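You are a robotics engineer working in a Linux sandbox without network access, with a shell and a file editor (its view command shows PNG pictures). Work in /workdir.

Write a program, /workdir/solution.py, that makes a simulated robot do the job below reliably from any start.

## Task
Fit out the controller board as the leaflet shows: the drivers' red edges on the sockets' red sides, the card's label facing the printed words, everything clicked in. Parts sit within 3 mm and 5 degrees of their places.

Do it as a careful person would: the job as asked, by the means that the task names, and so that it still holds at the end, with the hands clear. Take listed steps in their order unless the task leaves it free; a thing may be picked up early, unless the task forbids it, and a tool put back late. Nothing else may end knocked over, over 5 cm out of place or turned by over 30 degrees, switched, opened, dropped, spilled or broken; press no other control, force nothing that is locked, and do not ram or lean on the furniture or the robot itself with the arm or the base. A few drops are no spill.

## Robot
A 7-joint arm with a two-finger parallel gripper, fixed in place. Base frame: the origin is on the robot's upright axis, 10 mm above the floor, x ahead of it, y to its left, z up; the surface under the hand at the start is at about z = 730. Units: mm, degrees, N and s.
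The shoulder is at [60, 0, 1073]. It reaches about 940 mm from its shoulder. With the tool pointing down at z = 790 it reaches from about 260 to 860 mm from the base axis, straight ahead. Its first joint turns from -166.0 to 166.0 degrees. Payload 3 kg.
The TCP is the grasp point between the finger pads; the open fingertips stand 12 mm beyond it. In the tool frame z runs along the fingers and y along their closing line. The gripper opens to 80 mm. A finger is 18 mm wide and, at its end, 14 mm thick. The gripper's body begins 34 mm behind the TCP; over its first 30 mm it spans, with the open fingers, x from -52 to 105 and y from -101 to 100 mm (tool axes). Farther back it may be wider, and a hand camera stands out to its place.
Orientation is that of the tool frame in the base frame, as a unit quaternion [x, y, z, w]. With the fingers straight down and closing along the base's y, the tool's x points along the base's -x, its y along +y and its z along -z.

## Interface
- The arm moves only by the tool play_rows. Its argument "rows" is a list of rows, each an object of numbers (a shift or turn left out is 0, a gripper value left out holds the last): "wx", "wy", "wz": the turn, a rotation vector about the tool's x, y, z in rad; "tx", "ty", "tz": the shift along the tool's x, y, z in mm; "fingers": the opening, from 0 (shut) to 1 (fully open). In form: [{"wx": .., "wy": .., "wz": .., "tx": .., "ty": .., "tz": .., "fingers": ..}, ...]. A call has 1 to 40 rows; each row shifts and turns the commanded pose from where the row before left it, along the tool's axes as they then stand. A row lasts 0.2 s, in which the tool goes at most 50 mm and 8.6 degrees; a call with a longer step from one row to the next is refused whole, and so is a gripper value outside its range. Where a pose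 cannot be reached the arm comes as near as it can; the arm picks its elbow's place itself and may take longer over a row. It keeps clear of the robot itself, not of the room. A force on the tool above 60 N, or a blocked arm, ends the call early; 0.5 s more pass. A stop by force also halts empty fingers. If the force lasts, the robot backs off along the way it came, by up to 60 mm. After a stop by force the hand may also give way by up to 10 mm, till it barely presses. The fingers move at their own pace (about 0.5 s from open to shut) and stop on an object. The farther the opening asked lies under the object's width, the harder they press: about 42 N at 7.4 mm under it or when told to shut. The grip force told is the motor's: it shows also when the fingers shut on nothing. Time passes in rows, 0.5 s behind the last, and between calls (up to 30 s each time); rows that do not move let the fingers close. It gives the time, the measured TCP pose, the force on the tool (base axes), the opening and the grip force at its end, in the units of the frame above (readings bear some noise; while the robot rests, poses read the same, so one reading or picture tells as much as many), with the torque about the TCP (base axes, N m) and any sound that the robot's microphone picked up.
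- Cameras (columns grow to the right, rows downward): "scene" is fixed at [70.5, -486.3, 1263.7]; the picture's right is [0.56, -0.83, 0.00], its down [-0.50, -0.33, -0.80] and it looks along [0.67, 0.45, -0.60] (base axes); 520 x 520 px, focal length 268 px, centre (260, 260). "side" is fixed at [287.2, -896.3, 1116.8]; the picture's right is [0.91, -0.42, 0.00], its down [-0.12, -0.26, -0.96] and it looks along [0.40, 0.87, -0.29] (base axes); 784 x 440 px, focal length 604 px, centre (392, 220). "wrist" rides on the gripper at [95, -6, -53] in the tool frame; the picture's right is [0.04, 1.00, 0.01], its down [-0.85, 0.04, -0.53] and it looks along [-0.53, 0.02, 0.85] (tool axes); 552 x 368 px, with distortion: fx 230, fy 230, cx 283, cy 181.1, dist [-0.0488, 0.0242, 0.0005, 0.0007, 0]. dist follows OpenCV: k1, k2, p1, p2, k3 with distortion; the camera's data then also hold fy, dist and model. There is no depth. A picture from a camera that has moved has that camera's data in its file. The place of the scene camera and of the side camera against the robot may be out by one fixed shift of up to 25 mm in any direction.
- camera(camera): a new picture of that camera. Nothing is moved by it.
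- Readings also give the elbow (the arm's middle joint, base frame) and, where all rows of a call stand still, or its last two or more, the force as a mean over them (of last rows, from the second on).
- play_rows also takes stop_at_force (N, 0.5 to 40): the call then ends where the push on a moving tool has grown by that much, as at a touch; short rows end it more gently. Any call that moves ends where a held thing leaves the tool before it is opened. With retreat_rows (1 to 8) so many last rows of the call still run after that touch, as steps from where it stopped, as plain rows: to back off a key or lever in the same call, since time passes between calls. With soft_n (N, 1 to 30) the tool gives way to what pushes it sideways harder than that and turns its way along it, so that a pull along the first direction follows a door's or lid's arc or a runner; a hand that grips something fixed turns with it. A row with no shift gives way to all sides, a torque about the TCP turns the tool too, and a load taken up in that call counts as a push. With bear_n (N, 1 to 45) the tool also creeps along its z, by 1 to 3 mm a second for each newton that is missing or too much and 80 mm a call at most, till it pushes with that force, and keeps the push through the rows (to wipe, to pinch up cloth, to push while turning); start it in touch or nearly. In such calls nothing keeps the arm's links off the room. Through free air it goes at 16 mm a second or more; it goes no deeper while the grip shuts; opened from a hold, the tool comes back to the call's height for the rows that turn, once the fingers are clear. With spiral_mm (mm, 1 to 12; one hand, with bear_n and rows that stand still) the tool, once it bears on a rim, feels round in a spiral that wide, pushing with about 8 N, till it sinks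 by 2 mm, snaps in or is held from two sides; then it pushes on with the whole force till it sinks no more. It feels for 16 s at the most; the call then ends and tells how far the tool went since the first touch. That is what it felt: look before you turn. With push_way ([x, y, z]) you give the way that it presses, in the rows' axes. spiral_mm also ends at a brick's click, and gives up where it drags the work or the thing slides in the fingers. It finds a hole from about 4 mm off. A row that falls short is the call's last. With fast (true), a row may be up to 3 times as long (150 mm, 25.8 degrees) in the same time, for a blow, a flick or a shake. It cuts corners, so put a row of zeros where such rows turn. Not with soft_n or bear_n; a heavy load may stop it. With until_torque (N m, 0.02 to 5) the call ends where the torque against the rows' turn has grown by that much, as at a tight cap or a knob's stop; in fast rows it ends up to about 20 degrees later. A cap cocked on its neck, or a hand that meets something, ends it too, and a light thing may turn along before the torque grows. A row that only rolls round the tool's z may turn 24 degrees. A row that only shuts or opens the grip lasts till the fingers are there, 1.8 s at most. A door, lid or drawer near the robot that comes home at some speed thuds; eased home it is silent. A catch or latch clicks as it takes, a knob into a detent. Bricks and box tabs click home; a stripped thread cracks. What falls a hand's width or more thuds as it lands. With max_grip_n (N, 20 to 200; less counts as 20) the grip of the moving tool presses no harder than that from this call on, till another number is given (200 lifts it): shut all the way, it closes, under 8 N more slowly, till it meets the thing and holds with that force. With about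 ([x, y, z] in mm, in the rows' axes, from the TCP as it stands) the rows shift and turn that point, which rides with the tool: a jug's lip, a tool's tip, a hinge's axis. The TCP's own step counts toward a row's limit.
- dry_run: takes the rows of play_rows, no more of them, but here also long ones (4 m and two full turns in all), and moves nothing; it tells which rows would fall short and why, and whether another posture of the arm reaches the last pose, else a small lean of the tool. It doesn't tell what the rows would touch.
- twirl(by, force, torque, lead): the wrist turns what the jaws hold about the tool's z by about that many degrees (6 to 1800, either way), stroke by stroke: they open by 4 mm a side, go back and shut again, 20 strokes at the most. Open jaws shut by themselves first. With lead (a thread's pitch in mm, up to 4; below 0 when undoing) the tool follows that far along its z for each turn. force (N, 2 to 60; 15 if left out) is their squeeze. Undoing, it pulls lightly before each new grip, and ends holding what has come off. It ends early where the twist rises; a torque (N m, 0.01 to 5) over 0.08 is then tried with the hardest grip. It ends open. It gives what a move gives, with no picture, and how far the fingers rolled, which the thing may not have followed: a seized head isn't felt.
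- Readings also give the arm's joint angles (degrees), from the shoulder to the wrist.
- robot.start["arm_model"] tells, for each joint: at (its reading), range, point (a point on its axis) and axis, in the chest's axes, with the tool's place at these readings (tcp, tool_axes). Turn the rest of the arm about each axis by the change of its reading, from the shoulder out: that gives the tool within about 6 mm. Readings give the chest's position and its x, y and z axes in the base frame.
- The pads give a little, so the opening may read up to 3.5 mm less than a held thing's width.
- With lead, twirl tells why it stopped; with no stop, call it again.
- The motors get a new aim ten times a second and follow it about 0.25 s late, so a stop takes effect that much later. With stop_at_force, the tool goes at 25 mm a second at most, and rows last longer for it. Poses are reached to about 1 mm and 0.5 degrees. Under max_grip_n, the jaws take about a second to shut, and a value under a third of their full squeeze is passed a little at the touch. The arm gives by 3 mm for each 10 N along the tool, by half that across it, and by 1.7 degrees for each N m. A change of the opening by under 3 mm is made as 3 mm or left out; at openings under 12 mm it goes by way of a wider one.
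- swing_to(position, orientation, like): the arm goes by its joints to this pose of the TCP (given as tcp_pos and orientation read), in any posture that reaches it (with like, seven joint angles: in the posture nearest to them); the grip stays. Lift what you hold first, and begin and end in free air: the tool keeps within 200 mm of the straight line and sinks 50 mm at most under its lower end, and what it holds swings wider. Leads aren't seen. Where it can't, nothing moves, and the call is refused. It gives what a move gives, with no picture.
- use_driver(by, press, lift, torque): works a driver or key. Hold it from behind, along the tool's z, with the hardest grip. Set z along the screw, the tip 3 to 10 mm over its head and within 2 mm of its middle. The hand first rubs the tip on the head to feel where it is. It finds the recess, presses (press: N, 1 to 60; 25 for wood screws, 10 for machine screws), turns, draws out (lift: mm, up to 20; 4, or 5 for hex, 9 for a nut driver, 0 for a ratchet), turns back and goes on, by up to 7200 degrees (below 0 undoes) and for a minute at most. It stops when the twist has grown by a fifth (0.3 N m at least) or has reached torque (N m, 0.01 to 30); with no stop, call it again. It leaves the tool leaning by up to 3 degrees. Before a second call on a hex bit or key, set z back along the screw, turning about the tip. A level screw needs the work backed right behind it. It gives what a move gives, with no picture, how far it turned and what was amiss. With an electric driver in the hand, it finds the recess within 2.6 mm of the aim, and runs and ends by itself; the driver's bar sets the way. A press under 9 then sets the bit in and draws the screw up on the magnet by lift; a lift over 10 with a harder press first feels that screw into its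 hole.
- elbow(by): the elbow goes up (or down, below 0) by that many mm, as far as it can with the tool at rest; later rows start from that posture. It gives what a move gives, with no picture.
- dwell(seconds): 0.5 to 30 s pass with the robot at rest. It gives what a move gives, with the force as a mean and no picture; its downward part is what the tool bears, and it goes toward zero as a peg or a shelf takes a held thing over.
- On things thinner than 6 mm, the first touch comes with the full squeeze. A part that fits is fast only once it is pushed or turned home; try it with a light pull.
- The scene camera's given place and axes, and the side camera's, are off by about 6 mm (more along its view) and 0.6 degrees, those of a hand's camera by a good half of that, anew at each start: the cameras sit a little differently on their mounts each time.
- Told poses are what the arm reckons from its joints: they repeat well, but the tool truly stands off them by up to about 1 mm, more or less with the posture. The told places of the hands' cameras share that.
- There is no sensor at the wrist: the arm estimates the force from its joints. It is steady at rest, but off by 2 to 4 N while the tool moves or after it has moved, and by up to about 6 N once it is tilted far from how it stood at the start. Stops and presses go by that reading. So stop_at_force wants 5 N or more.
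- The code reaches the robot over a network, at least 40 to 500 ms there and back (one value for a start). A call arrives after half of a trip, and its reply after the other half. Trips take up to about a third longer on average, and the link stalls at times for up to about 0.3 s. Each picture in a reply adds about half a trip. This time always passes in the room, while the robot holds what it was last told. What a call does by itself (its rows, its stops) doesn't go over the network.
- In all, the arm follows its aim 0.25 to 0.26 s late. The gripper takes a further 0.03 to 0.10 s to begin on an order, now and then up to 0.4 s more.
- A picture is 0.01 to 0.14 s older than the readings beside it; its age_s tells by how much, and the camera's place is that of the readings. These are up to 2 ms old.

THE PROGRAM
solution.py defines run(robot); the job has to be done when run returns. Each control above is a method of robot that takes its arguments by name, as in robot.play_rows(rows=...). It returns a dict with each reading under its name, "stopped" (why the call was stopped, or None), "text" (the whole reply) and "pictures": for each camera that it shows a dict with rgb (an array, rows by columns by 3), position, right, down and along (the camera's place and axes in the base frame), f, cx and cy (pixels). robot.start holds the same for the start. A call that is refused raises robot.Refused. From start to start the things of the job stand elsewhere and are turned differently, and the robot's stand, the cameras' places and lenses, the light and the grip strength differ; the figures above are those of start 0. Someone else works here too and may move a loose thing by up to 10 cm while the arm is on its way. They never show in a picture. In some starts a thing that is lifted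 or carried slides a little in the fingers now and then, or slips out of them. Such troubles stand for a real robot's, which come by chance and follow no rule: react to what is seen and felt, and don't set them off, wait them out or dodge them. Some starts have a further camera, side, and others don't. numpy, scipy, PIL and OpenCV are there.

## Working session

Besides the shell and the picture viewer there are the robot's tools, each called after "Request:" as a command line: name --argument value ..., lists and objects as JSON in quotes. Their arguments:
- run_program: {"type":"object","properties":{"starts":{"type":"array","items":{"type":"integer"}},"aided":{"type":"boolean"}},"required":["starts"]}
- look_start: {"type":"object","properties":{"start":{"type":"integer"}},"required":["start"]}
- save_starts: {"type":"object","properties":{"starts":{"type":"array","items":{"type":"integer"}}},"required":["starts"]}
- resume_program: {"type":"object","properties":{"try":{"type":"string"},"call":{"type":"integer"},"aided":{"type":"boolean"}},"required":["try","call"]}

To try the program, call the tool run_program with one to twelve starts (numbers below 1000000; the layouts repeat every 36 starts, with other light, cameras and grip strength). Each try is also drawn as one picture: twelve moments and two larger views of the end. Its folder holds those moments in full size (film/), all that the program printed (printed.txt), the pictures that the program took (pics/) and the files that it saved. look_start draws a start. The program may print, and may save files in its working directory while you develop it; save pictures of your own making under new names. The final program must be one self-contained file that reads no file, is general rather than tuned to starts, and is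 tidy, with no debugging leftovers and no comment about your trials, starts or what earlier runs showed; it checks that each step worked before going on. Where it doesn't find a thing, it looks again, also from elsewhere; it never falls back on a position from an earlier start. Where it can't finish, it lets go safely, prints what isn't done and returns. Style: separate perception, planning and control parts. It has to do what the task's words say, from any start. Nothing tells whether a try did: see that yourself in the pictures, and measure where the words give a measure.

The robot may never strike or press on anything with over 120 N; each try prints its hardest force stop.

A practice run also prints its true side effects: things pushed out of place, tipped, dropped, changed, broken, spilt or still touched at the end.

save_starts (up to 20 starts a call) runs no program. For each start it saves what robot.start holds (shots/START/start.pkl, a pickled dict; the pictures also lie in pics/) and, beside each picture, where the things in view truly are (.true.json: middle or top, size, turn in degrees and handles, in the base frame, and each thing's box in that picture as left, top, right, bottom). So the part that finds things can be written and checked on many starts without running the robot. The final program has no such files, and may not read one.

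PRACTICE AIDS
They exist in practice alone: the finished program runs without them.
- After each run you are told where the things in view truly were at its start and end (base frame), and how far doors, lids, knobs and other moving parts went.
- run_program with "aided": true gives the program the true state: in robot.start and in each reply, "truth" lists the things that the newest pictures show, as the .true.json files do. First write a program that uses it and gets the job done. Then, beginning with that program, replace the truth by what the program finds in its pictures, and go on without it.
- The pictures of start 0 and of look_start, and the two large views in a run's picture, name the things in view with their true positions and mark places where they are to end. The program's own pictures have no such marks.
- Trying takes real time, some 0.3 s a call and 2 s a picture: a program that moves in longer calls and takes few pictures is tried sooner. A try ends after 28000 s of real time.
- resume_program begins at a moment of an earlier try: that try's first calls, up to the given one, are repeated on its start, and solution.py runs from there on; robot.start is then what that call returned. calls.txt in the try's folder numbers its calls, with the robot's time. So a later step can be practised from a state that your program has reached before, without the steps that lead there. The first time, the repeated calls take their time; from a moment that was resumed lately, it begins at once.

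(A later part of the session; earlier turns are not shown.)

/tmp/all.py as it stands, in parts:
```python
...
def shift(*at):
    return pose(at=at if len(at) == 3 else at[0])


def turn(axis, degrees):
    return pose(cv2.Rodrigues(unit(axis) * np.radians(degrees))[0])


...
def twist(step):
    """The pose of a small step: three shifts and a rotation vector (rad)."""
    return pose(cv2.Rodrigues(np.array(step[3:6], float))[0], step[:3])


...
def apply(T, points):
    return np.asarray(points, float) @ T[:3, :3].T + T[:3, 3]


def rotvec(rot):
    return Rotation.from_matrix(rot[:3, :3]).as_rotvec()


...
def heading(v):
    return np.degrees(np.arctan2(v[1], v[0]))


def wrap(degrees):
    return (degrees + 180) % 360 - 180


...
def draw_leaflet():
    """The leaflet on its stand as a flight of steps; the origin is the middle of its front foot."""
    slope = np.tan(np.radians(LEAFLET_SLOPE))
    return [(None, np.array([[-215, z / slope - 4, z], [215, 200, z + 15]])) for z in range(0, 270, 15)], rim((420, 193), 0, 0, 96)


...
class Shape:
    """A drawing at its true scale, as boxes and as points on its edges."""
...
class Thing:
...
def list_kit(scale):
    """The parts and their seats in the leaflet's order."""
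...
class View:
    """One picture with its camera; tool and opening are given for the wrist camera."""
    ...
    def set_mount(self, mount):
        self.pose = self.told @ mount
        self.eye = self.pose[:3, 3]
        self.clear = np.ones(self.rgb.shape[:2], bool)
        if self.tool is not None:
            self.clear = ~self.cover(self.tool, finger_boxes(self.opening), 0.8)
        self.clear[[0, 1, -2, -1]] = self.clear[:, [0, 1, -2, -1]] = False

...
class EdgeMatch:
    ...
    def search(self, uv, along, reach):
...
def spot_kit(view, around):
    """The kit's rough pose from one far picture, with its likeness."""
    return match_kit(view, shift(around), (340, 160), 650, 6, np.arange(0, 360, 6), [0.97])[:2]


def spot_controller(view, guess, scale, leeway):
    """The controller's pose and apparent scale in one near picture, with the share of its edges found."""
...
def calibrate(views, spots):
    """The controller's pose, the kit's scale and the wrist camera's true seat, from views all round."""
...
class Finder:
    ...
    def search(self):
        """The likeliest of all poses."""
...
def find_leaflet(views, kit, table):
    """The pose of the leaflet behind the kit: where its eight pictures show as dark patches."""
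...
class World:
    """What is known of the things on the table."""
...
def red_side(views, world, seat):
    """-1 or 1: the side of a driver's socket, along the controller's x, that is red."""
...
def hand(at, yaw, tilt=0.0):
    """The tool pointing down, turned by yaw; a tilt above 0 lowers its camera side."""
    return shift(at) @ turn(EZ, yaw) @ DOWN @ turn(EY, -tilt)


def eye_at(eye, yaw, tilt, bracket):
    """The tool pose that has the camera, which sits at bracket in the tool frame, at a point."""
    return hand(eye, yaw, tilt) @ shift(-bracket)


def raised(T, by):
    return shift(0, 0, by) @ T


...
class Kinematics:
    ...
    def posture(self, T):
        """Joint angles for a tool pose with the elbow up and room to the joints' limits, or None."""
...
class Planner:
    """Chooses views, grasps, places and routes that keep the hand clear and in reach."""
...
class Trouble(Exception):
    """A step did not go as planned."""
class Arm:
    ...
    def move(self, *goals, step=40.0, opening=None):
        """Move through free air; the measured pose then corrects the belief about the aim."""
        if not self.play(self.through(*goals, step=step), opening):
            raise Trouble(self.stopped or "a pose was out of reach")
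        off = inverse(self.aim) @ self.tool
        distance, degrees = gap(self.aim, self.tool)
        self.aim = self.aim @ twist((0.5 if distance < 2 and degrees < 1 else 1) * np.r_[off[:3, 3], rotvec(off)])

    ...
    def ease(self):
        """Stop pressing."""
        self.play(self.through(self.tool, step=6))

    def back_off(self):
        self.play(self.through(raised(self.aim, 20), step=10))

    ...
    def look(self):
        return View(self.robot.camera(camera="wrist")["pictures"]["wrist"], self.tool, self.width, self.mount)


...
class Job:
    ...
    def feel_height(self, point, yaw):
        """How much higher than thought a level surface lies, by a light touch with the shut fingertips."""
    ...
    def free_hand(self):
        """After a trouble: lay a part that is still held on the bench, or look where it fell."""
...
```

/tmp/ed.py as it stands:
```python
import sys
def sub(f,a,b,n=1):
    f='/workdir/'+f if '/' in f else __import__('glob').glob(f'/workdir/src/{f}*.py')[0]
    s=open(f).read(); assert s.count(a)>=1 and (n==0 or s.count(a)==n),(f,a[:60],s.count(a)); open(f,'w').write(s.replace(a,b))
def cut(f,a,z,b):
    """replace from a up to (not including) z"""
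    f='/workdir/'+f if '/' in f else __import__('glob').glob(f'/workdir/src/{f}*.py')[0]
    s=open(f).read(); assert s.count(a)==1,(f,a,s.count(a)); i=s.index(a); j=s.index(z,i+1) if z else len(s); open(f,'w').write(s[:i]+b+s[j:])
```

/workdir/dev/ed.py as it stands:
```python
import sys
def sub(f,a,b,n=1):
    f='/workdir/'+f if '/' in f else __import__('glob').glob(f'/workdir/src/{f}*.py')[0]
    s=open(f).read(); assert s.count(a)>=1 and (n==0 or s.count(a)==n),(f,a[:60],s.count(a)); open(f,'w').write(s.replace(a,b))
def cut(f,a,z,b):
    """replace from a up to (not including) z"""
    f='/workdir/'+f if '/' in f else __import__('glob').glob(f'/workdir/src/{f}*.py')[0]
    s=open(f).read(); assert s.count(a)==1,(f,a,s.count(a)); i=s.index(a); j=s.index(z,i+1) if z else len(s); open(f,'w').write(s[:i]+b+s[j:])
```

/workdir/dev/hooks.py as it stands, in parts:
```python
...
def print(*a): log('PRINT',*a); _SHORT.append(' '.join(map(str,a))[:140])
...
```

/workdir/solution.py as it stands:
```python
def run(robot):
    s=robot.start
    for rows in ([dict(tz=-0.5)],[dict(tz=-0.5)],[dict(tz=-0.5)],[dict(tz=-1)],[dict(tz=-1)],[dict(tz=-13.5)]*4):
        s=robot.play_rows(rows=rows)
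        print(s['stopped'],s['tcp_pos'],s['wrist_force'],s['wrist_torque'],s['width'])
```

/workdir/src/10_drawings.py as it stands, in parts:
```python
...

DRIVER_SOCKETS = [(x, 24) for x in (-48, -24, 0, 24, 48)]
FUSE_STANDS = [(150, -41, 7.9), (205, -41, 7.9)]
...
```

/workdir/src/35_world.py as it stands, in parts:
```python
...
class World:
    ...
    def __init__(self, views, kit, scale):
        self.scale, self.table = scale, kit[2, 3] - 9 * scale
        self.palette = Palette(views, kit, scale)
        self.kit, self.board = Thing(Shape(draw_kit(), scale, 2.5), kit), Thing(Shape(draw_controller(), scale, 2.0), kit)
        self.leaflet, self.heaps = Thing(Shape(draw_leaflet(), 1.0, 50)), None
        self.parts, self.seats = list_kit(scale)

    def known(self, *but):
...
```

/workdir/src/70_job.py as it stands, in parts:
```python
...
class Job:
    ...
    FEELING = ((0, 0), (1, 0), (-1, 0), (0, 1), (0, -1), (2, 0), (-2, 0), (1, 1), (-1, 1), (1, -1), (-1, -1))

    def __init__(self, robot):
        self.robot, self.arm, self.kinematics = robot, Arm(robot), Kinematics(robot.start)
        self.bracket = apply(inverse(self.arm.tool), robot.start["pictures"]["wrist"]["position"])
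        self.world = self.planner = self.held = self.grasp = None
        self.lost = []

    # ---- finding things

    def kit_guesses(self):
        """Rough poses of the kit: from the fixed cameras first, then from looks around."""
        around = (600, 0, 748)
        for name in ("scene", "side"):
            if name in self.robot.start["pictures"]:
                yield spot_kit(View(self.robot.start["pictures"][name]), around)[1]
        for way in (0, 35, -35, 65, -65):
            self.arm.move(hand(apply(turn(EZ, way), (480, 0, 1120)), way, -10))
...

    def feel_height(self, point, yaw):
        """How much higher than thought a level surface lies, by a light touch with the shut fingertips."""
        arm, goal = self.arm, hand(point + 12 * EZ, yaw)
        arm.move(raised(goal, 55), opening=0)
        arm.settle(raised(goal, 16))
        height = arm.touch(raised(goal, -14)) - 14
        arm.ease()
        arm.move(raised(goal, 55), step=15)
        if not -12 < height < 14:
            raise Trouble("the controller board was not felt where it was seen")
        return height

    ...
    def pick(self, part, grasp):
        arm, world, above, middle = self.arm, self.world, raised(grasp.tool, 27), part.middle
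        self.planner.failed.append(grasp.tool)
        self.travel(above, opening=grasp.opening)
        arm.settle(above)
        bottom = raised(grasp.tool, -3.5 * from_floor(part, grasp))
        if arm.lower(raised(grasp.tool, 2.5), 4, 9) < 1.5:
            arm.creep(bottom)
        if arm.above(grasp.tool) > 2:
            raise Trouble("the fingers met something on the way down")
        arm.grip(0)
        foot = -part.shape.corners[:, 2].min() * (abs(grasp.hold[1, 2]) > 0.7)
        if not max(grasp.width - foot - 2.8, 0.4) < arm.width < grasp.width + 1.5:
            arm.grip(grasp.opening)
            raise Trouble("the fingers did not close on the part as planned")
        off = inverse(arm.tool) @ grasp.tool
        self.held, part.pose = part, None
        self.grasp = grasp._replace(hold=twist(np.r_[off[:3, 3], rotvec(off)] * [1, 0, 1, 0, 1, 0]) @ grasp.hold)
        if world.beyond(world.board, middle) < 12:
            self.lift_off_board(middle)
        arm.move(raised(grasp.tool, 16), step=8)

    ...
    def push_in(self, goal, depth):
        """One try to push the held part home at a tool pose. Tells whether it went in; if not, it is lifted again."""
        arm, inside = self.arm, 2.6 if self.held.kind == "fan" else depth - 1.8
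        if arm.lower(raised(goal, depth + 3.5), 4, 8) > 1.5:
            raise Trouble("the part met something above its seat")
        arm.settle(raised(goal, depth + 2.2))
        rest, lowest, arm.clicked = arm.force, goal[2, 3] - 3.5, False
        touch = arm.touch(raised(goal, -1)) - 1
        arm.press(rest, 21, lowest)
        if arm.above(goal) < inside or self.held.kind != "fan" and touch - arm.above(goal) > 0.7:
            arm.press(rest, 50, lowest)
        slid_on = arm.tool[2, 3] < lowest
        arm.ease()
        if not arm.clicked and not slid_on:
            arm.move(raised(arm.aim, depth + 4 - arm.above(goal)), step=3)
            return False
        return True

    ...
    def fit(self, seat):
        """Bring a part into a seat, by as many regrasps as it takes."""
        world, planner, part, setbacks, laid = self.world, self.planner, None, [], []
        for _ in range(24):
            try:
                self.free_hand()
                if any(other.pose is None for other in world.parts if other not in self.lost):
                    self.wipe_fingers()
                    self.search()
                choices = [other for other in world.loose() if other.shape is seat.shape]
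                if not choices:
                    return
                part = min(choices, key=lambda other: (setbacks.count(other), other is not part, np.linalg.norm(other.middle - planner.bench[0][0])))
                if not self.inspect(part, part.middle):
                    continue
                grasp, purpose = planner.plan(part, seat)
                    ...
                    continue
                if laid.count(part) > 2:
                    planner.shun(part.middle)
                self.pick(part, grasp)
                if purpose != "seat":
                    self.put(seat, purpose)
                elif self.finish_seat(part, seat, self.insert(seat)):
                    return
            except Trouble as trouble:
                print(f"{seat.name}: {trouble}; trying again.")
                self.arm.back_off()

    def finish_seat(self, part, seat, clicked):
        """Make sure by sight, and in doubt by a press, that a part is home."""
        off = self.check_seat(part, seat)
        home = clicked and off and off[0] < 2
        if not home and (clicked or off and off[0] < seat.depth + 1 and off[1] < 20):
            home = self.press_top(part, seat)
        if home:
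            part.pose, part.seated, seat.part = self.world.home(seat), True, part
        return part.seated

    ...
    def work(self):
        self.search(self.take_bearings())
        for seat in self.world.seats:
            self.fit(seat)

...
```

```bash
cd /workdir/dev && cat > /tmp/e.py <<'E'
from ed import *
cut('70','''    # ---- finding things
''','''    def feel_height''','''    @contextlib.contextmanager
    def attempt(self, name):
        """After a trouble in a step, tell of it and back off."""
        try:
            yield
        except Trouble as trouble:
            print(f"{name}: {trouble}; trying again.")
            self.arm.back_off()

    # ---- finding things

    def kit_guesses(self):
        """Rough poses of the kit: from the fixed cameras first, then from looks around."""
        around = (600, 0, 748)
        for name in ("scene", "side"):
            if name in self.robot.start["pictures"]:
                yield spot_kit(View(self.robot.start["pictures"][name]), around)[1]
        for way in (0, 35, -35, 65, -65, 15, -15):
            self.arm.move(hand(apply(turn(EZ, way), (480, 0, 1120)), way, -10), opening=80)
            yield spot_kit(self.arm.look(), around)[1]

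    def take_bearings(self):
        """Find the kit and measure it. Gives the views taken."""
        for kit in self.kit_guesses():
            if abs(wrap(heading(kit[:3, 1]) - heading(kit[:3, 3]))) < 70 and 420 < np.hypot(*kit[:2, 3]) < 820:
                with self.attempt("the kit"):
                    return self.measure_kit(kit)
        raise Trouble("the controller board was not found")

    def measure_kit(self, kit):
        """From a rough pose of the kit, measure it, the camera's seat and the leaflet. Gives the views taken."""
        arm, way, front = self.arm, heading(kit[:3, 3]), heading(kit[:3, 1])
        arm.move(hand(apply(kit, (60, -120, 270)), front, 10), opening=80)
        wide = arm.look()
        arm.move(eye_at(apply(kit, (0, -90, 210)), front, -10, self.bracket))
        near = arm.look()
        share, seen, _ = spot_controller(near, kit, USUAL_SCALE, 70)
        if share < 0.45:
            raise Trouble("the controller board is not where it seemed to be")
        kit, views, spots = shift(*seen[:2, 3], kit[2, 3] + 4) @ turn(EZ, heading(seen[:3, 0])), [], []
        for yaw, x, y in self.CALIBRATION_VIEWS:
            T = hand(apply(kit, (0, -10, 88)), way + yaw) @ shift(x, y, 0)
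            if self.kinematics.posture(T) is not None:
                arm.move(T)
                view = arm.look()
                spot = spot_controller(view, kit, USUAL_SCALE, 70)
                if spot[0] > 0.5:
                    views.append(view)
                    spots.append(spot)
        if len(views) < 5:
            raise Trouble("the controller board did not show clearly")
        kit, scale, mount = calibrate(views, spots)
        rise = self.feel_height(apply(kit, (0, 24 * scale, 18 * scale)), front + 90)
        kit, arm.mount, views = raised(kit, rise), shift(rise * views[0].told[2, :3]) @ mount, [wide, near, *views]
        for view in views:
            view.set_mount(arm.mount)
        self.world = World(views, kit, scale)
        self.planner = Planner(self.kinematics, self.world)
        return views

''')
sub('70','''        arm.ease()
        arm.move(raised(goal, 55), step=15)
''','''        arm.ease()
        arm.back_off()
        arm.move(raised(goal, 55))
''')
sub('35','''        self.leaflet, self.heaps = Thing(Shape(draw_leaflet(), 1.0, 50)), None
        self.parts, self.seats = list_kit(scale)
''','''        self.leaflet, self.heaps = Thing(Shape(draw_leaflet(), 1.0, 50), find_leaflet(views[:2], kit, self.table)), None
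        self.parts, self.seats = list_kit(scale)
        for seat in self.seats[:len(DRIVER_SOCKETS)]:
            seat.home = seat.home @ turn(EZ, 90 + 90 * red_side(views, self, seat))
''')
sub('10','''DRIVER_SOCKETS = [''','''USUAL_SCALE = 0.965
DRIVER_SOCKETS = [''')
sub('70','''        if not max(grasp.width - foot - 2.8, 0.4) < arm.width < grasp.width + 1.5:
''','''        if not max(grasp.width - foot - 2.8, 0.4) < arm.width < (grasp.opening - 3 if grasp.skew else grasp.width + 1.5):
''')
sub('70','''        self.grasp = grasp._replace(hold=twist(np.r_[off[:3, 3], rotvec(off)] * [1, 0, 1, 0, 1, 0]) @ grasp.hold)
''','''        self.grasp = grasp._replace(hold=twist(np.r_[off[:3, 3], rotvec(off)] * [1, 0, 1, 0, 1, 0]) @ grasp.hold,
                                    width=max(grasp.width, arm.width))
''')
sub('70','''2.6 if self.held.kind == "fan"''','''4.2 if self.held.kind == "fan"''')
sub('70','''            try:
                self.free_hand()
''','''            with self.attempt(seat.name):
                self.free_hand()
''')
sub('70','''            except Trouble as trouble:
                print(f"{seat.name}: {trouble}; trying again.")
                self.arm.back_off()

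    def finish''','''
    def finish''')
sub('70','''        self.search(self.take_bearings())
''','''        views = self.take_bearings()
        with self.attempt("the search"):
            self.search(views)
''')
E
PYTHONPATH=. python /tmp/e.py && cd .. && cat src/*.py dev/hooks.py > solution.py && python -c "import solution"
```

```text
(no output)
```

Request:
run_program --starts '[12,24,25,26,27,28,29,30,31,32,33,34]' --aided true

```text
start 12: the program ran to its end; ended at 1510 s after 956 calls; force stops 3, the hardest at 72 N; side effects: none; picture: runs/033_start12/film.png
truly, at the start (base frame, mm): stepper driver middle [468.0, 436.0, 761.0], turned 146.0 degrees; stepper driver middle [409.0, 412.0, 761.0], turned 120.0 degrees; stepper driver middle [402.0, 481.0, 761.0], turned -152.0 degrees; stepper driver middle [648.0, 413.0, 761.0], turned 173.0 degrees; stepper driver middle [750.0, 299.0, 761.0], turned 39.0 degrees; red fuse middle [539.0, 275.0, 756.0], turned 17.0 degrees; yellow fuse middle [699.0, 186.0, 756.0], turned 121.0 degrees; memory card middle [776.0, 98.0, 770.0], turned 142.0 degrees; two-way terminal plug middle [789.0, 308.0, 760.0], turned -94.0 degrees; four-way terminal plug middle [818.0, 74.0, 760.0], turned -112.0 degrees; fan bracket middle [548.0, 499.0, 771.0], turned -46.0 degrees; controller board middle [627.0, 299.0, 777.0], turned -46.0 degrees
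truly, at the end (base frame, mm): stepper driver middle [647.0, 317.0, 777.0], turned -46.0 degrees; stepper driver middle [630.0, 334.0, 777.0], turned -46.0 degrees; stepper driver middle [680.0, 283.0, 777.0], turned -46.0 degrees; stepper driver middle [663.0, 300.0, 777.0], turned -46.0 degrees; stepper driver middle [613.0, 351.0, 777.0], turned -46.0 degrees; red fuse middle [563.0, 329.0, 775.0], turned 134.0 degrees; yellow fuse middle [585.0, 307.0, 775.0], turned -46.0 degrees; memory card middle [610.0, 281.0, 779.0], turned -46.0 degrees; two-way terminal plug middle [632.0, 258.0, 775.0], turned -46.0 degrees; four-way terminal plug middle [655.0, 234.0, 775.0], turned 134.0 degrees; fan bracket middle [647.0, 317.0, 800.0], turned -46.0 degrees; controller board middle [630.0, 300.0, 777.0], turned -46.0 degrees; controller kit board middle [646.0, 317.0, 754.0], turned -46.0 degrees; controller leaflet middle [958.0, 323.0, 877.0], turned -45.0 degrees
driver 5: stopped in row 11: held thing left tool | red fuse: fingers met something on way down | red fuse: stopped in row 15: held thing left tool | two-way plug: stopped in row 11: held thing left tool | All parts are clicked in. [sim 1510s real 1749s cpu 146s calls 956 pics 161 rss 246]

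start 24: the program ran to its end; ended at 1270 s after 743 calls; force stops 0; side effects: none; picture: runs/033_start24/film.png
truly, at the start (base frame, mm): stepper driver middle [419.0, 557.0, 757.0], turned -178.0 degrees; stepper driver middle [380.0, 577.0, 753.0], turned 143.0 degrees; stepper driver middle [440.0, 479.0, 757.0], turned -103.0 degrees; stepper driver middle [740.0, 368.0, 757.0], turned 62.0 degrees; stepper driver middle [570.0, 584.0, 751.0], turned 37.0 degrees; red fuse middle [484.0, 333.0, 748.0], turned -134.0 degrees; yellow fuse middle [664.0, 208.0, 752.0], turned -4.0 degrees; memory card middle [763.0, 130.0, 766.0], turned 141.0 degrees; two-way terminal plug middle [664.0, 422.0, 757.0], turned -124.0 degrees; four-way terminal plug middle [743.0, 211.0, 757.0], turned 158.0 degrees; fan bracket middle [513.0, 547.0, 767.0], turned 138.0 degrees; controller board middle [606.0, 352.0, 774.0], turned -42.0 degrees; controller kit board middle [622.0, 370.0, 751.0], turned -42.0 degrees
truly, at the end (base frame, mm): stepper driver middle [623.0, 370.0, 774.0], turned -42.0 degrees; stepper driver middle [641.0, 354.0, 774.0], turned -41.0 degrees; stepper driver middle [587.0, 402.0, 774.0], turned -40.0 degrees; stepper driver middle [605.0, 386.0, 774.0], turned -42.0 degrees; stepper driver middle [659.0, 338.0, 774.0], turned -41.0 degrees; red fuse middle [538.0, 376.0, 772.0], turned -42.0 degrees; yellow fuse middle [561.0, 356.0, 772.0], turned -42.0 degrees; memory card middle [589.0, 331.0, 776.0], turned -42.0 degrees; two-way terminal plug middle [613.0, 310.0, 772.0], turned -42.0 degrees; four-way terminal plug middle [638.0, 288.0, 773.0], turned -41.0 degrees; fan bracket middle [623.0, 370.0,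 797.0], turned -42.0 degrees; controller board middle [607.0, 352.0, 774.0], turned -42.0 degrees; controller kit board middle [624.0, 370.0, 751.0], turned -42.0 degrees; controller leaflet middle [911.0, 492.0, 874.0], turned -37.0 degrees
All parts are clicked in. [sim 1270s real 1417s cpu 122s calls 743 pics 131 rss 238]

start 25: the program ran to its end; ended at 1337 s after 806 calls; force stops 0; side effects: none; picture: runs/033_start25/film.png
truly, at the start (base frame, mm): stepper driver middle [361.0, 402.0, 754.0], turned 15.0 degrees; stepper driver middle [402.0, 536.0, 763.0], turned 153.0 degrees; stepper driver middle [652.0, 182.0, 763.0], turned -171.0 degrees; stepper driver middle [607.0, 562.0, 759.0], turned -5.0 degrees; stepper driver middle [639.0, 431.0, 763.0], turned -10.0 degrees; red fuse middle [786.0, 180.0, 758.0], turned -21.0 degrees; yellow fuse middle [822.0, 191.0, 758.0], turned -59.0 degrees; memory card middle [759.0, 124.0, 772.0], turned 152.0 degrees; two-way terminal plug middle [709.0, 342.0, 763.0], turned -75.0 degrees; four-way terminal plug middle [816.0, 237.0, 763.0], turned 33.0 degrees; fan bracket middle [484.0, 524.0, 773.0], turned -58.0 degrees; controller board middle [589.0, 335.0, 779.0], turned -41.0 degrees; controller kit board middle [605.0, 353.0, 757.0], turned -41.0 degrees
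truly, at the end (base frame, mm): stepper driver middle [588.0, 369.0, 779.0], turned -41.0 degrees; stepper driver middle [623.0, 338.0, 779.0], turned -41.0 degrees; stepper driver middle [570.0, 384.0, 779.0], turned -42.0 degrees; stepper driver middle [640.0, 323.0, 779.0], turned -41.0 degrees; stepper driver middle [605.0, 353.0, 779.0], turned -42.0 degrees; red fuse middle [522.0, 359.0, 777.0], turned 139.0 degrees; yellow fuse middle [546.0, 338.0, 777.0], turned 139.0 degrees; memory card middle [572.0, 315.0, 781.0], turned -41.0 degrees; two-way terminal plug middle [596.0, 295.0, 777.0], turned -41.0 degrees; four-way terminal plug middle [620.0, 273.0, 777.0], turned -41.0 degrees; fan bracket middle [605.0, 353.0, 802.0], turned -41.0 degrees; controller board middle [590.0, 336.0, 779.0], turned -41.0 degrees; controller kit board middle [605.0, 353.0, 757.0], turned -41.0 degrees; controller leaflet middle [872.0, 471.0, 880.0], turned -42.0 degrees
All parts are clicked in. [sim 1337s real 1544s cpu 123s calls 806 pics 135 rss 237]

start 26: the program ran to its end; ended at 1306 s after 840 calls; force stops 0; side effects: none; picture: runs/033_start26/film.png
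truly, at the start (base frame, mm): stepper driver middle [411.0, 503.0, 763.0], turned 17.0 degrees; stepper driver middle [420.0, 582.0, 757.0], turned 155.0 degrees; stepper driver middle [419.0, 326.0, 754.0], turned -117.0 degrees; stepper driver middle [439.0, 462.0, 767.0], turned -41.0 degrees; stepper driver middle [688.0, 391.0, 763.0], turned 18.0 degrees; red fuse middle [721.0, 158.0, 758.0], turned 90.0 degrees; yellow fuse middle [674.0, 134.0, 758.0], turned 115.0 degrees; memory card middle [734.0, 89.0, 772.0], turned 134.0 degrees; two-way terminal plug middle [712.0, 340.0, 762.0], turned 46.0 degrees; four-way terminal plug middle [849.0, 183.0, 762.0], turned 8.0 degrees; fan bracket middle [508.0, 510.0, 773.0], turned -66.0 degrees; controller board middle [592.0, 318.0, 779.0], turned -46.0 degrees; controller kit board middle [609.0, 335.0, 756.0], turned -46.0 degrees
truly, at the end (base frame, mm): stepper driver middle [627.0, 317.0, 779.0], turned -46.0 degrees; stepper driver middle [644.0, 300.0, 779.0], turned -46.0 degrees; stepper driver middle [578.0, 369.0, 779.0], turned -46.0 degrees; stepper driver middle [594.0, 352.0, 779.0], turned -47.0 degrees; stepper driver middle [611.0, 335.0, 779.0], turned -46.0 degrees; red fuse middle [526.0, 348.0, 777.0], turned 134.0 degrees; yellow fuse middle [548.0, 325.0, 778.0], turned 134.0 degrees; memory card middle [573.0, 299.0, 781.0], turned -46.0 degrees; two-way terminal plug middle [596.0, 276.0, 777.0], turned -47.0 degrees; four-way terminal plug middle [619.0, 251.0, 777.0], turned -45.0 degrees; fan bracket middle [611.0, 335.0, 803.0], turned -46.0 degrees; controller board middle [593.0, 318.0, 779.0], turned -46.0 degrees; controller kit board middle [610.0, 335.0, 756.0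], turned -46.0 degrees; controller leaflet middle [852.0, 457.0, 879.0], turned -36.0 degrees
search | four-way plug: stopped in row 18: held thing left tool | All parts are clicked in. [sim 1306s real 1528s cpu 141s calls 840 pics 149 rss 254]

start 27: the program ran to its end; ended at 668 s after 380 calls; force stops 0; side effects: none; picture: runs/033_start27/film.png
truly, at the start (base frame, mm): stepper driver middle [593.0, -34.0, 758.0], turned 177.0 degrees; stepper driver middle [558.0, -42.0, 758.0], turned 56.0 degrees; stepper driver middle [481.0, -177.0, 752.0], turned 179.0 degrees; stepper driver middle [588.0, -122.0, 761.0], turned -92.0 degrees; stepper driver middle [596.0, -186.0, 763.0], turned 88.0 degrees; red fuse middle [669.0, -570.0, 754.0], turned 110.0 degrees; yellow fuse middle [522.0, -551.0, 754.0], turned -81.0 degrees; memory card middle [543.0, -564.0, 767.0], turned 76.0 degrees; two-way terminal plug middle [665.0, -445.0, 758.0], turned 115.0 degrees; four-way terminal plug middle [611.0, -612.0, 758.0], turned -56.0 degrees; fan bracket middle [649.0, -112.0, 768.0], turned 96.0 degrees; yellow towel middle [646.0, 171.0, 768.0], its own corners [[673.0, 272.0, 751.0], [575.0, 188.0, 744.0], [624.0, 49.0, 745.0], [694.0, 220.0, 758.0]], 20% lying open; controller board middle [586.0, -325.0, 774.0], turned -88.0 degrees; controller kit board middle [609.0, -325.0, 752.0], turned -88.0 degrees
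truly, at the end (base frame, mm): stepper driver middle [612.0, -373.0, 775.0], turned -88.0 degrees; stepper driver middle [611.0, -349.0, 775.0], turned -88.0 degrees; stepper driver middle [609.0, -279.0, 775.0], turned -88.0 degrees; stepper driver middle [610.0, -326.0, 775.0], turned -88.0 degrees; stepper driver middle [609.0, -302.0, 775.0], turned -88.0 degrees; red fuse middle [670.0, -571.0, 754.0], turned 110.0 degrees; yellow fuse middle [523.0, -551.0, 754.0], turned -81.0 degrees; memory card middle [544.0, -565.0, 767.0], turned 76.0 degrees; two-way terminal plug middle [666.0, -445.0, 758.0], turned 115.0 degrees; four-way terminal plug middle [612.0, -613.0, 758.0], turned -56.0 degrees; fan bracket middle [649.0, -112.0, 768.0], turned 96.0 degrees; controller leaflet middle [848.0, -513.0, 875.0], turned -91.0 degrees; controller board middle [587.0, -327.0, 774.0], turned -88.0 degrees; controller kit board middle [610.0, -325.0, 752.0], turned -88.0 degrees
 look at a place | red fuse: there is no way to look at a place | red fuse: there is no way to look at a place | red fuse: there is no way to look at a place | red fuse: there is no way to look at a place | red fuse: there is no way to look at a place | red fuse: there is no way to look at a place | red fuse: there is no way to look at a place | red fuse: there is no way to look at a place | ABORT [sim 668s real 795s cpu 100s calls 380 pics 71 rss 245]

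start 28: the program ran to its end; ended at 1948 s after 1359 calls; force stops 0; side effects: none; picture: runs/033_start28/film.png
truly, at the start (base frame, mm): stepper driver middle [392.0, 476.0, 751.0], turned 156.0 degrees; stepper driver middle [437.0, 527.0, 751.0], turned -35.0 degrees; stepper driver middle [391.0, 372.0, 745.0], turned -157.0 degrees; stepper driver middle [595.0, 512.0, 747.0], turned -160.0 degrees; stepper driver middle [564.0, 573.0, 747.0], turned 113.0 degrees; red fuse middle [819.0, 130.0, 747.0], turned -128.0 degrees; yellow fuse middle [786.0, 105.0, 747.0], turned -73.0 degrees; memory card middle [745.0, 76.0, 760.0], turned 133.0 degrees; two-way terminal plug middle [718.0, 299.0, 751.0], turned -17.0 degrees; four-way terminal plug middle [648.0, 167.0, 751.0], turned -102.0 degrees; fan bracket middle [519.0, 503.0, 761.0], turned 111.0 degrees
truly, at the end (base frame, mm): stepper driver middle [608.0, 334.0, 767.0], turned -46.0 degrees; stepper driver middle [640.0, 300.0, 767.0], turned -47.0 degrees; stepper driver middle [592.0, 350.0, 767.0], turned -47.0 degrees; stepper driver middle [624.0, 317.0, 767.0], turned -46.0 degrees; stepper driver middle [656.0, 283.0, 767.0], turned -46.0 degrees; red fuse middle [542.0, 330.0, 765.0], turned 133.0 degrees; yellow fuse middle [563.0, 308.0, 765.0], turned 133.0 degrees; memory card middle [587.0, 282.0, 769.0], turned -46.0 degrees; two-way terminal plug middle [609.0, 260.0, 766.0], turned 134.0 degrees; four-way terminal plug middle [631.0, 236.0, 765.0], turned 133.0 degrees; fan bracket middle [624.0, 317.0, 790.0], turned 133.0 degrees; controller board middle [607.0, 301.0, 767.0], turned -47.0 degrees; controller kit board middle [624.0, 316.0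, 745.0], turned -47.0 degrees; controller leaflet middle [858.0, 485.0, 869.0], turned -52.0 degrees
All parts are clicked in. [sim 1948s real 2042s cpu 179s calls 1358 pics 214 rss 268]

start 29: the program ran to its end; ended at 1560 s after 877 calls; force stops 1, the hardest at 95 N; side effects: none; picture: runs/033_start29/film.png
truly, at the start (base frame, mm): stepper driver middle [492.0, -215.0, 750.0], turned -28.0 degrees; stepper driver middle [529.0, -168.0, 750.0], turned 79.0 degrees; stepper driver middle [520.0, -73.0, 750.0], turned -8.0 degrees; stepper driver middle [728.0, -201.0, 745.0], turned -76.0 degrees; stepper driver middle [646.0, -446.0, 750.0], turned -56.0 degrees; red fuse middle [548.0, -214.0, 745.0], turned 62.0 degrees; yellow fuse middle [533.0, -481.0, 745.0], turned 23.0 degrees; memory card middle [511.0, -573.0, 759.0], turned 90.0 degrees; two-way terminal plug middle [570.0, -464.0, 749.0], turned -176.0 degrees; four-way terminal plug middle [636.0, -602.0, 749.0], turned -51.0 degrees; fan bracket middle [649.0, -133.0, 760.0], turned 71.0 degrees; yellow towel middle [666.0, 150.0, 759.0], its own corners [[703.0, 247.0, 742.0], [597.0, 174.0, 735.0], [631.0, 31.0, 737.0], [718.0, 193.0, 749.0]], 20% lying open
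truly, at the end (base frame, mm): stepper driver middle [579.0, -293.0, 766.0], turned -94.0 degrees; stepper driver middle [577.0, -317.0, 766.0], turned -94.0 degrees; stepper driver middle [574.0, -364.0, 766.0], turned -94.0 degrees; stepper driver middle [572.0, -387.0, 766.0], turned -95.0 degrees; stepper driver middle [576.0, -340.0, 766.0], turned -94.0 degrees; red fuse middle [530.0, -270.0, 764.0], turned 86.0 degrees; yellow fuse middle [527.0, -301.0, 764.0], turned 86.0 degrees; memory card middle [525.0, -336.0, 768.0], turned -94.0 degrees; two-way terminal plug middle [522.0, -368.0, 764.0], turned -94.0 degrees; four-way terminal plug middle [520.0, -401.0, 764.0], turned 85.0 degrees; fan bracket middle [576.0, -340.0, 789.0], turned 86.0 degrees; controller board middle [552.0, -338.0, 766.0], turned -94.0 degrees; controller kit board middle [575.0, -340.0, 743.0], turned -94.0 degrees; controller leaflet middle [790.0, -531.0, 867.0], turned -94.0 degrees
driver 5: stopped in row 15: held thing left tool | four-way plug: fingers did not close on part as planned | All parts are clicked in. [sim 1560s real 1666s cpu 137s calls 877 pics 148 rss 252]

start 30: the program ran to its end; ended at 1979 s after 1343 calls; force stops 0; side effects: none; picture: runs/033_start30/film.png
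truly, at the start (base frame, mm): stepper driver middle [523.0, 415.0, 753.0], turned -121.0 degrees; stepper driver middle [473.0, 359.0, 756.0], turned -136.0 degrees; stepper driver middle [613.0, 504.0, 747.0], turned 16.0 degrees; stepper driver middle [796.0, 283.0, 753.0], turned -33.0 degrees; stepper driver middle [613.0, 341.0, 753.0], turned -71.0 degrees; red fuse middle [898.0, 113.0, 748.0], turned 132.0 degrees; yellow fuse middle [589.0, 315.0, 748.0], turned -29.0 degrees; memory card middle [805.0, 20.0, 762.0], turned 148.0 degrees; two-way terminal plug middle [782.0, 252.0, 752.0], turned -63.0 degrees; four-way terminal plug middle [873.0, 59.0, 752.0], turned 78.0 degrees; fan bracket middle [607.0, 419.0, 763.0], turned 134.0 degrees; controller board middle [681.0, 224.0, 769.0], turned -46.0 degrees; controller kit board middle [698.0, 240.0, 747.0], turned -46.0 degrees
truly, at the end (base frame, mm): stepper driver middle [713.0, 222.0, 769.0], turned -47.0 degrees; stepper driver middle [681.0, 256.0, 769.0], turned -47.0 degrees; stepper driver middle [533.0, 90.0, 744.0], turned 133.0 degrees; stepper driver middle [697.0, 239.0, 769.0], turned -47.0 degrees; stepper driver middle [665.0, 272.0, 769.0], turned -47.0 degrees; red fuse middle [616.0, 252.0, 767.0], turned 133.0 degrees; yellow fuse middle [637.0, 230.0, 767.0], turned 133.0 degrees; memory card middle [661.0, 205.0, 771.0], turned -46.0 degrees; two-way terminal plug middle [682.0, 182.0, 767.0], turned -46.0 degrees; four-way terminal plug middle [704.0, 159.0, 767.0], turned -47.0 degrees; fan bracket middle [697.0, 239.0, 791.0], turned -47.0 degrees; controller board middle [680.0, 223.0, 769.0], turned -47.0 degrees; controller kit board middle [697.0, 239.0, 747.0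], turned -47.0 degrees; controller leaflet middle [1004.0, 295.0, 870.0], turned -51.0 degrees
yellow fuse: part did not go into its holder | Not done: driver 5 [sim 1979s real 2123s cpu 189s calls 1343 pics 218 rss 254]

start 31: the program ran to its end; ended at 1773 s after 1081 calls; force stops 1, the hardest at 83 N; side effects: none; picture: runs/033_start31/film.png
truly, at the start (base frame, mm): stepper driver middle [479.0, 71.0, 754.0], turned -19.0 degrees; stepper driver middle [615.0, 169.0, 749.0], turned -26.0 degrees; stepper driver middle [544.0, 107.0, 754.0], turned -115.0 degrees; stepper driver middle [714.0, 69.0, 749.0], turned -67.0 degrees; stepper driver middle [676.0, -115.0, 754.0], turned 160.0 degrees; red fuse middle [539.0, -336.0, 749.0], turned -26.0 degrees; yellow fuse middle [496.0, -23.0, 749.0], turned 5.0 degrees; memory card middle [569.0, -402.0, 762.0], turned 104.0 degrees; two-way terminal plug middle [691.0, -271.0, 753.0], turned -55.0 degrees; four-way terminal plug middle [543.0, -273.0, 753.0], turned -78.0 degrees; fan bracket middle [627.0, 84.0, 763.0], turned -96.0 degrees; controller board middle [584.0, -134.0, 769.0], turned -83.0 degrees; controller kit board middle [607.0, -131.0, 747.0], turned -83.0 degrees
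truly, at the end (base frame, mm): stepper driver middle [612.0, -110.0, 769.0], turned -83.0 degrees; stepper driver middle [620.0, -179.0, 769.0], turned -83.0 degrees; stepper driver middle [614.0, -133.0, 769.0], turned -83.0 degrees; stepper driver middle [617.0, -156.0, 769.0], turned -83.0 degrees; stepper driver middle [609.0, -87.0, 769.0], turned -83.0 degrees; red fuse middle [557.0, -74.0, 768.0], turned 97.0 degrees; yellow fuse middle [561.0, -105.0, 768.0], turned -83.0 degrees; memory card middle [565.0, -139.0, 771.0], turned -83.0 degrees; two-way terminal plug middle [568.0, -170.0, 768.0], turned -83.0 degrees; four-way terminal plug middle [572.0, -202.0, 767.0], turned 97.0 degrees; fan bracket middle [614.0, -133.0, 792.0], turned -83.0 degrees; controller board middle [591.0, -136.0, 769.0], turned -83.0 degrees; controller kit board middle [614.0, -133.0, 747.0], turned -83.0 degrees; controller leaflet middle [882.0, -201.0, 871.0], turned -81.0 degrees
driver 3: stopped in row 6: held thing left tool | search | driver 3: stopped in row 5: held thing left tool | search | driver 3: fingers did not close on part as planned | search | card: stopped in row 6: held thing left tool | search | two-way plug: stopped in row 14: held thing left tool | All parts are clicked in. [sim 1773s real 1926s cpu 203s calls 1081 pics 218 rss 329]

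start 32: the program ran to its end; ended at 1525 s after 900 calls; force stops 1, the hardest at 66 N; side effects: none; picture: runs/033_start32/film.png
truly, at the start (base frame, mm): stepper driver middle [395.0, 558.0, 751.0], turned -117.0 degrees; stepper driver middle [424.0, 329.0, 743.0], turned 179.0 degrees; stepper driver middle [346.0, 590.0, 743.0], turned 149.0 degrees; stepper driver middle [585.0, 540.0, 743.0], turned -58.0 degrees; stepper driver middle [660.0, 386.0, 751.0], turned 175.0 degrees; red fuse middle [604.0, 240.0, 747.0], turned -119.0 degrees; yellow fuse middle [732.0, 185.0, 747.0], turned 71.0 degrees; memory card middle [698.0, 143.0, 760.0], turned 149.0 degrees; two-way terminal plug middle [691.0, 332.0, 751.0], turned 11.0 degrees; four-way terminal plug middle [609.0, 169.0, 742.0], turned 175.0 degrees; fan bracket middle [482.0, 557.0, 761.0], turned -46.0 degrees; controller board middle [555.0, 368.0, 767.0], turned -46.0 degrees; controller kit board middle [571.0, 383.0, 745.0], turned -46.0 degrees
truly, at the end (base frame, mm): stepper driver middle [589.0, 371.0, 767.0], turned -46.0 degrees; stepper driver middle [543.0, 419.0, 767.0], turned -46.0 degrees; stepper driver middle [605.0, 354.0, 767.0], turned -46.0 degrees; stepper driver middle [574.0, 387.0, 767.0], turned -46.0 degrees; stepper driver middle [558.0, 403.0, 767.0], turned -46.0 degrees; red fuse middle [494.0, 399.0, 765.0], turned 134.0 degrees; yellow fuse middle [516.0, 377.0, 765.0], turned 134.0 degrees; memory card middle [539.0, 353.0, 769.0], turned -46.0 degrees; two-way terminal plug middle [560.0, 331.0, 765.0], turned -46.0 degrees; four-way terminal plug middle [582.0, 309.0, 765.0], turned -46.0 degrees; fan bracket middle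 [574.0, 387.0, 789.0], turned -46.0 degrees; controller board middle [558.0, 371.0, 767.0], turned -46.0 degrees; controller kit board middle [573.0, 387.0, 745.0], turned -46.0 degrees; controller leaflet middle [827.0, 494.0, 869.0], turned -47.0 degrees
driver 1: stopped in row 9: held thing left tool | driver 3: fingers did not close on part as planned | All parts are clicked in. [sim 1524s real 1664s cpu 133s calls 900 pics 146 rss 240]

start 33: the program ran to its end; ended at 1564 s after 933 calls; force stops 0; side effects: none; picture: runs/033_start33/film.png
truly, at the start (base frame, mm): stepper driver middle [481.0, -184.0, 754.0], turned 58.0 degrees; stepper driver middle [547.0, 43.0, 754.0], turned 103.0 degrees; stepper driver middle [474.0, -91.0, 753.0], turned 163.0 degrees; stepper driver middle [737.0, -86.0, 750.0], turned -23.0 degrees; stepper driver middle [692.0, -252.0, 759.0], turned 31.0 degrees; red fuse middle [501.0, -502.0, 750.0], turned -83.0 degrees; yellow fuse middle [631.0, -508.0, 754.0], turned 69.0 degrees; memory card middle [524.0, -524.0, 767.0], turned 87.0 degrees; two-way terminal plug middle [700.0, -483.0, 758.0], turned -158.0 degrees; four-way terminal plug middle [522.0, -393.0, 758.0], turned 55.0 degrees; fan bracket middle [659.0, -59.0, 768.0], turned -85.0 degrees; controller board middle [575.0, -266.0, 774.0], turned -87.0 degrees; controller kit board middle [597.0, -264.0, 753.0], turned -87.0 degrees
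truly, at the end (base frame, mm): stepper driver middle [597.0, -220.0, 774.0], turned -87.0 degrees; stepper driver middle [601.0, -288.0, 774.0], turned -87.0 degrees; stepper driver middle [599.0, -243.0, 774.0], turned -87.0 degrees; stepper driver middle [602.0, -310.0, 774.0], turned -87.0 degrees; stepper driver middle [600.0, -265.0, 774.0], turned -87.0 degrees; red fuse middle [548.0, -204.0, 772.0], turned 93.0 degrees; yellow fuse middle [549.0, -234.0, 772.0], turned 93.0 degrees; memory card middle [551.0, -268.0, 776.0], turned -87.0 degrees; two-way terminal plug middle [553.0, -298.0, 772.0], turned 93.0 degrees; four-way terminal plug middle [555.0, -330.0, 772.0], turned -87.0 degrees; fan bracket middle [600.0, -265.0, 796.0], turned 93.0 degrees; controller board middle [577.0, -266.0, 774.0], turned -87.0 degrees; controller kit board middle [600.0, -265.0, 753.0], turned -87.0 degrees; controller leaflet middle [883.0, -390.0, 876.0], turned -81.0 degrees
four-way plug: stopped in row 8: arm was blocked (forearm on something outside); trying  | All parts are clicked in. [sim 1564s real 1780s cpu 131s calls 933 pics 144 rss 240]

start 34: the program ran to its end; ended at 1646 s after 852 calls; force stops 0; side effects: none; picture: runs/033_start34/film.png
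truly, at the start (base frame, mm): stepper driver middle [610.0, 95.0, 758.0], turned 88.0 degrees; stepper driver middle [484.0, 20.0, 756.0], turned 168.0 degrees; stepper driver middle [591.0, 21.0, 762.0], turned 56.0 degrees; stepper driver middle [702.0, -147.0, 757.0], turned -17.0 degrees; stepper driver middle [719.0, -356.0, 754.0], turned 152.0 degrees; red fuse middle [590.0, -498.0, 757.0], turned -145.0 degrees; yellow fuse middle [471.0, -183.0, 749.0], turned 82.0 degrees; memory card middle [490.0, -471.0, 770.0], turned 73.0 degrees; two-way terminal plug middle [605.0, -99.0, 761.0], turned 119.0 degrees; four-way terminal plug middle [641.0, -539.0, 753.0], turned -1.0 degrees; fan bracket middle [662.0, -56.0, 771.0], turned -99.0 degrees; controller board middle [565.0, -227.0, 777.0], turned -93.0 degrees; controller kit board middle [587.0, -228.0, 756.0], turned -93.0 degrees
truly, at the end (base frame, mm): stepper driver middle [585.0, -272.0, 777.0], turned -93.0 degrees; stepper driver middle [587.0, -228.0, 777.0], turned -93.0 degrees; stepper driver middle [586.0, -250.0, 777.0], turned -92.0 degrees; stepper driver middle [588.0, -205.0, 777.0], turned -93.0 degrees; stepper driver middle [589.0, -183.0, 777.0], turned -93.0 degrees; red fuse middle [542.0, -163.0, 775.0], turned 87.0 degrees; yellow fuse middle [540.0, -192.0, 775.0], turned 87.0 degrees; memory card middle [539.0, -225.0, 779.0], turned -93.0 degrees; two-way terminal plug middle [537.0, -255.0, 776.0], turned -93.0 degrees; four-way terminal plug middle [536.0, -287.0, 776.0], turned -93.0 degrees; fan bracket middle [587.0, -228.0, 799.0], turned 88.0 degrees; controller board middle [565.0, -227.0, 777.0], turned -93.0 degrees; controller kit board middle [587.0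, -228.0, 756.0], turned -93.0 degrees; controller leaflet middle [841.0, -302.0, 880.0], turned -91.0 degrees
All parts are clicked in. [sim 1646s real 1679s cpu 130s calls 851 pics 144 rss 244]
```

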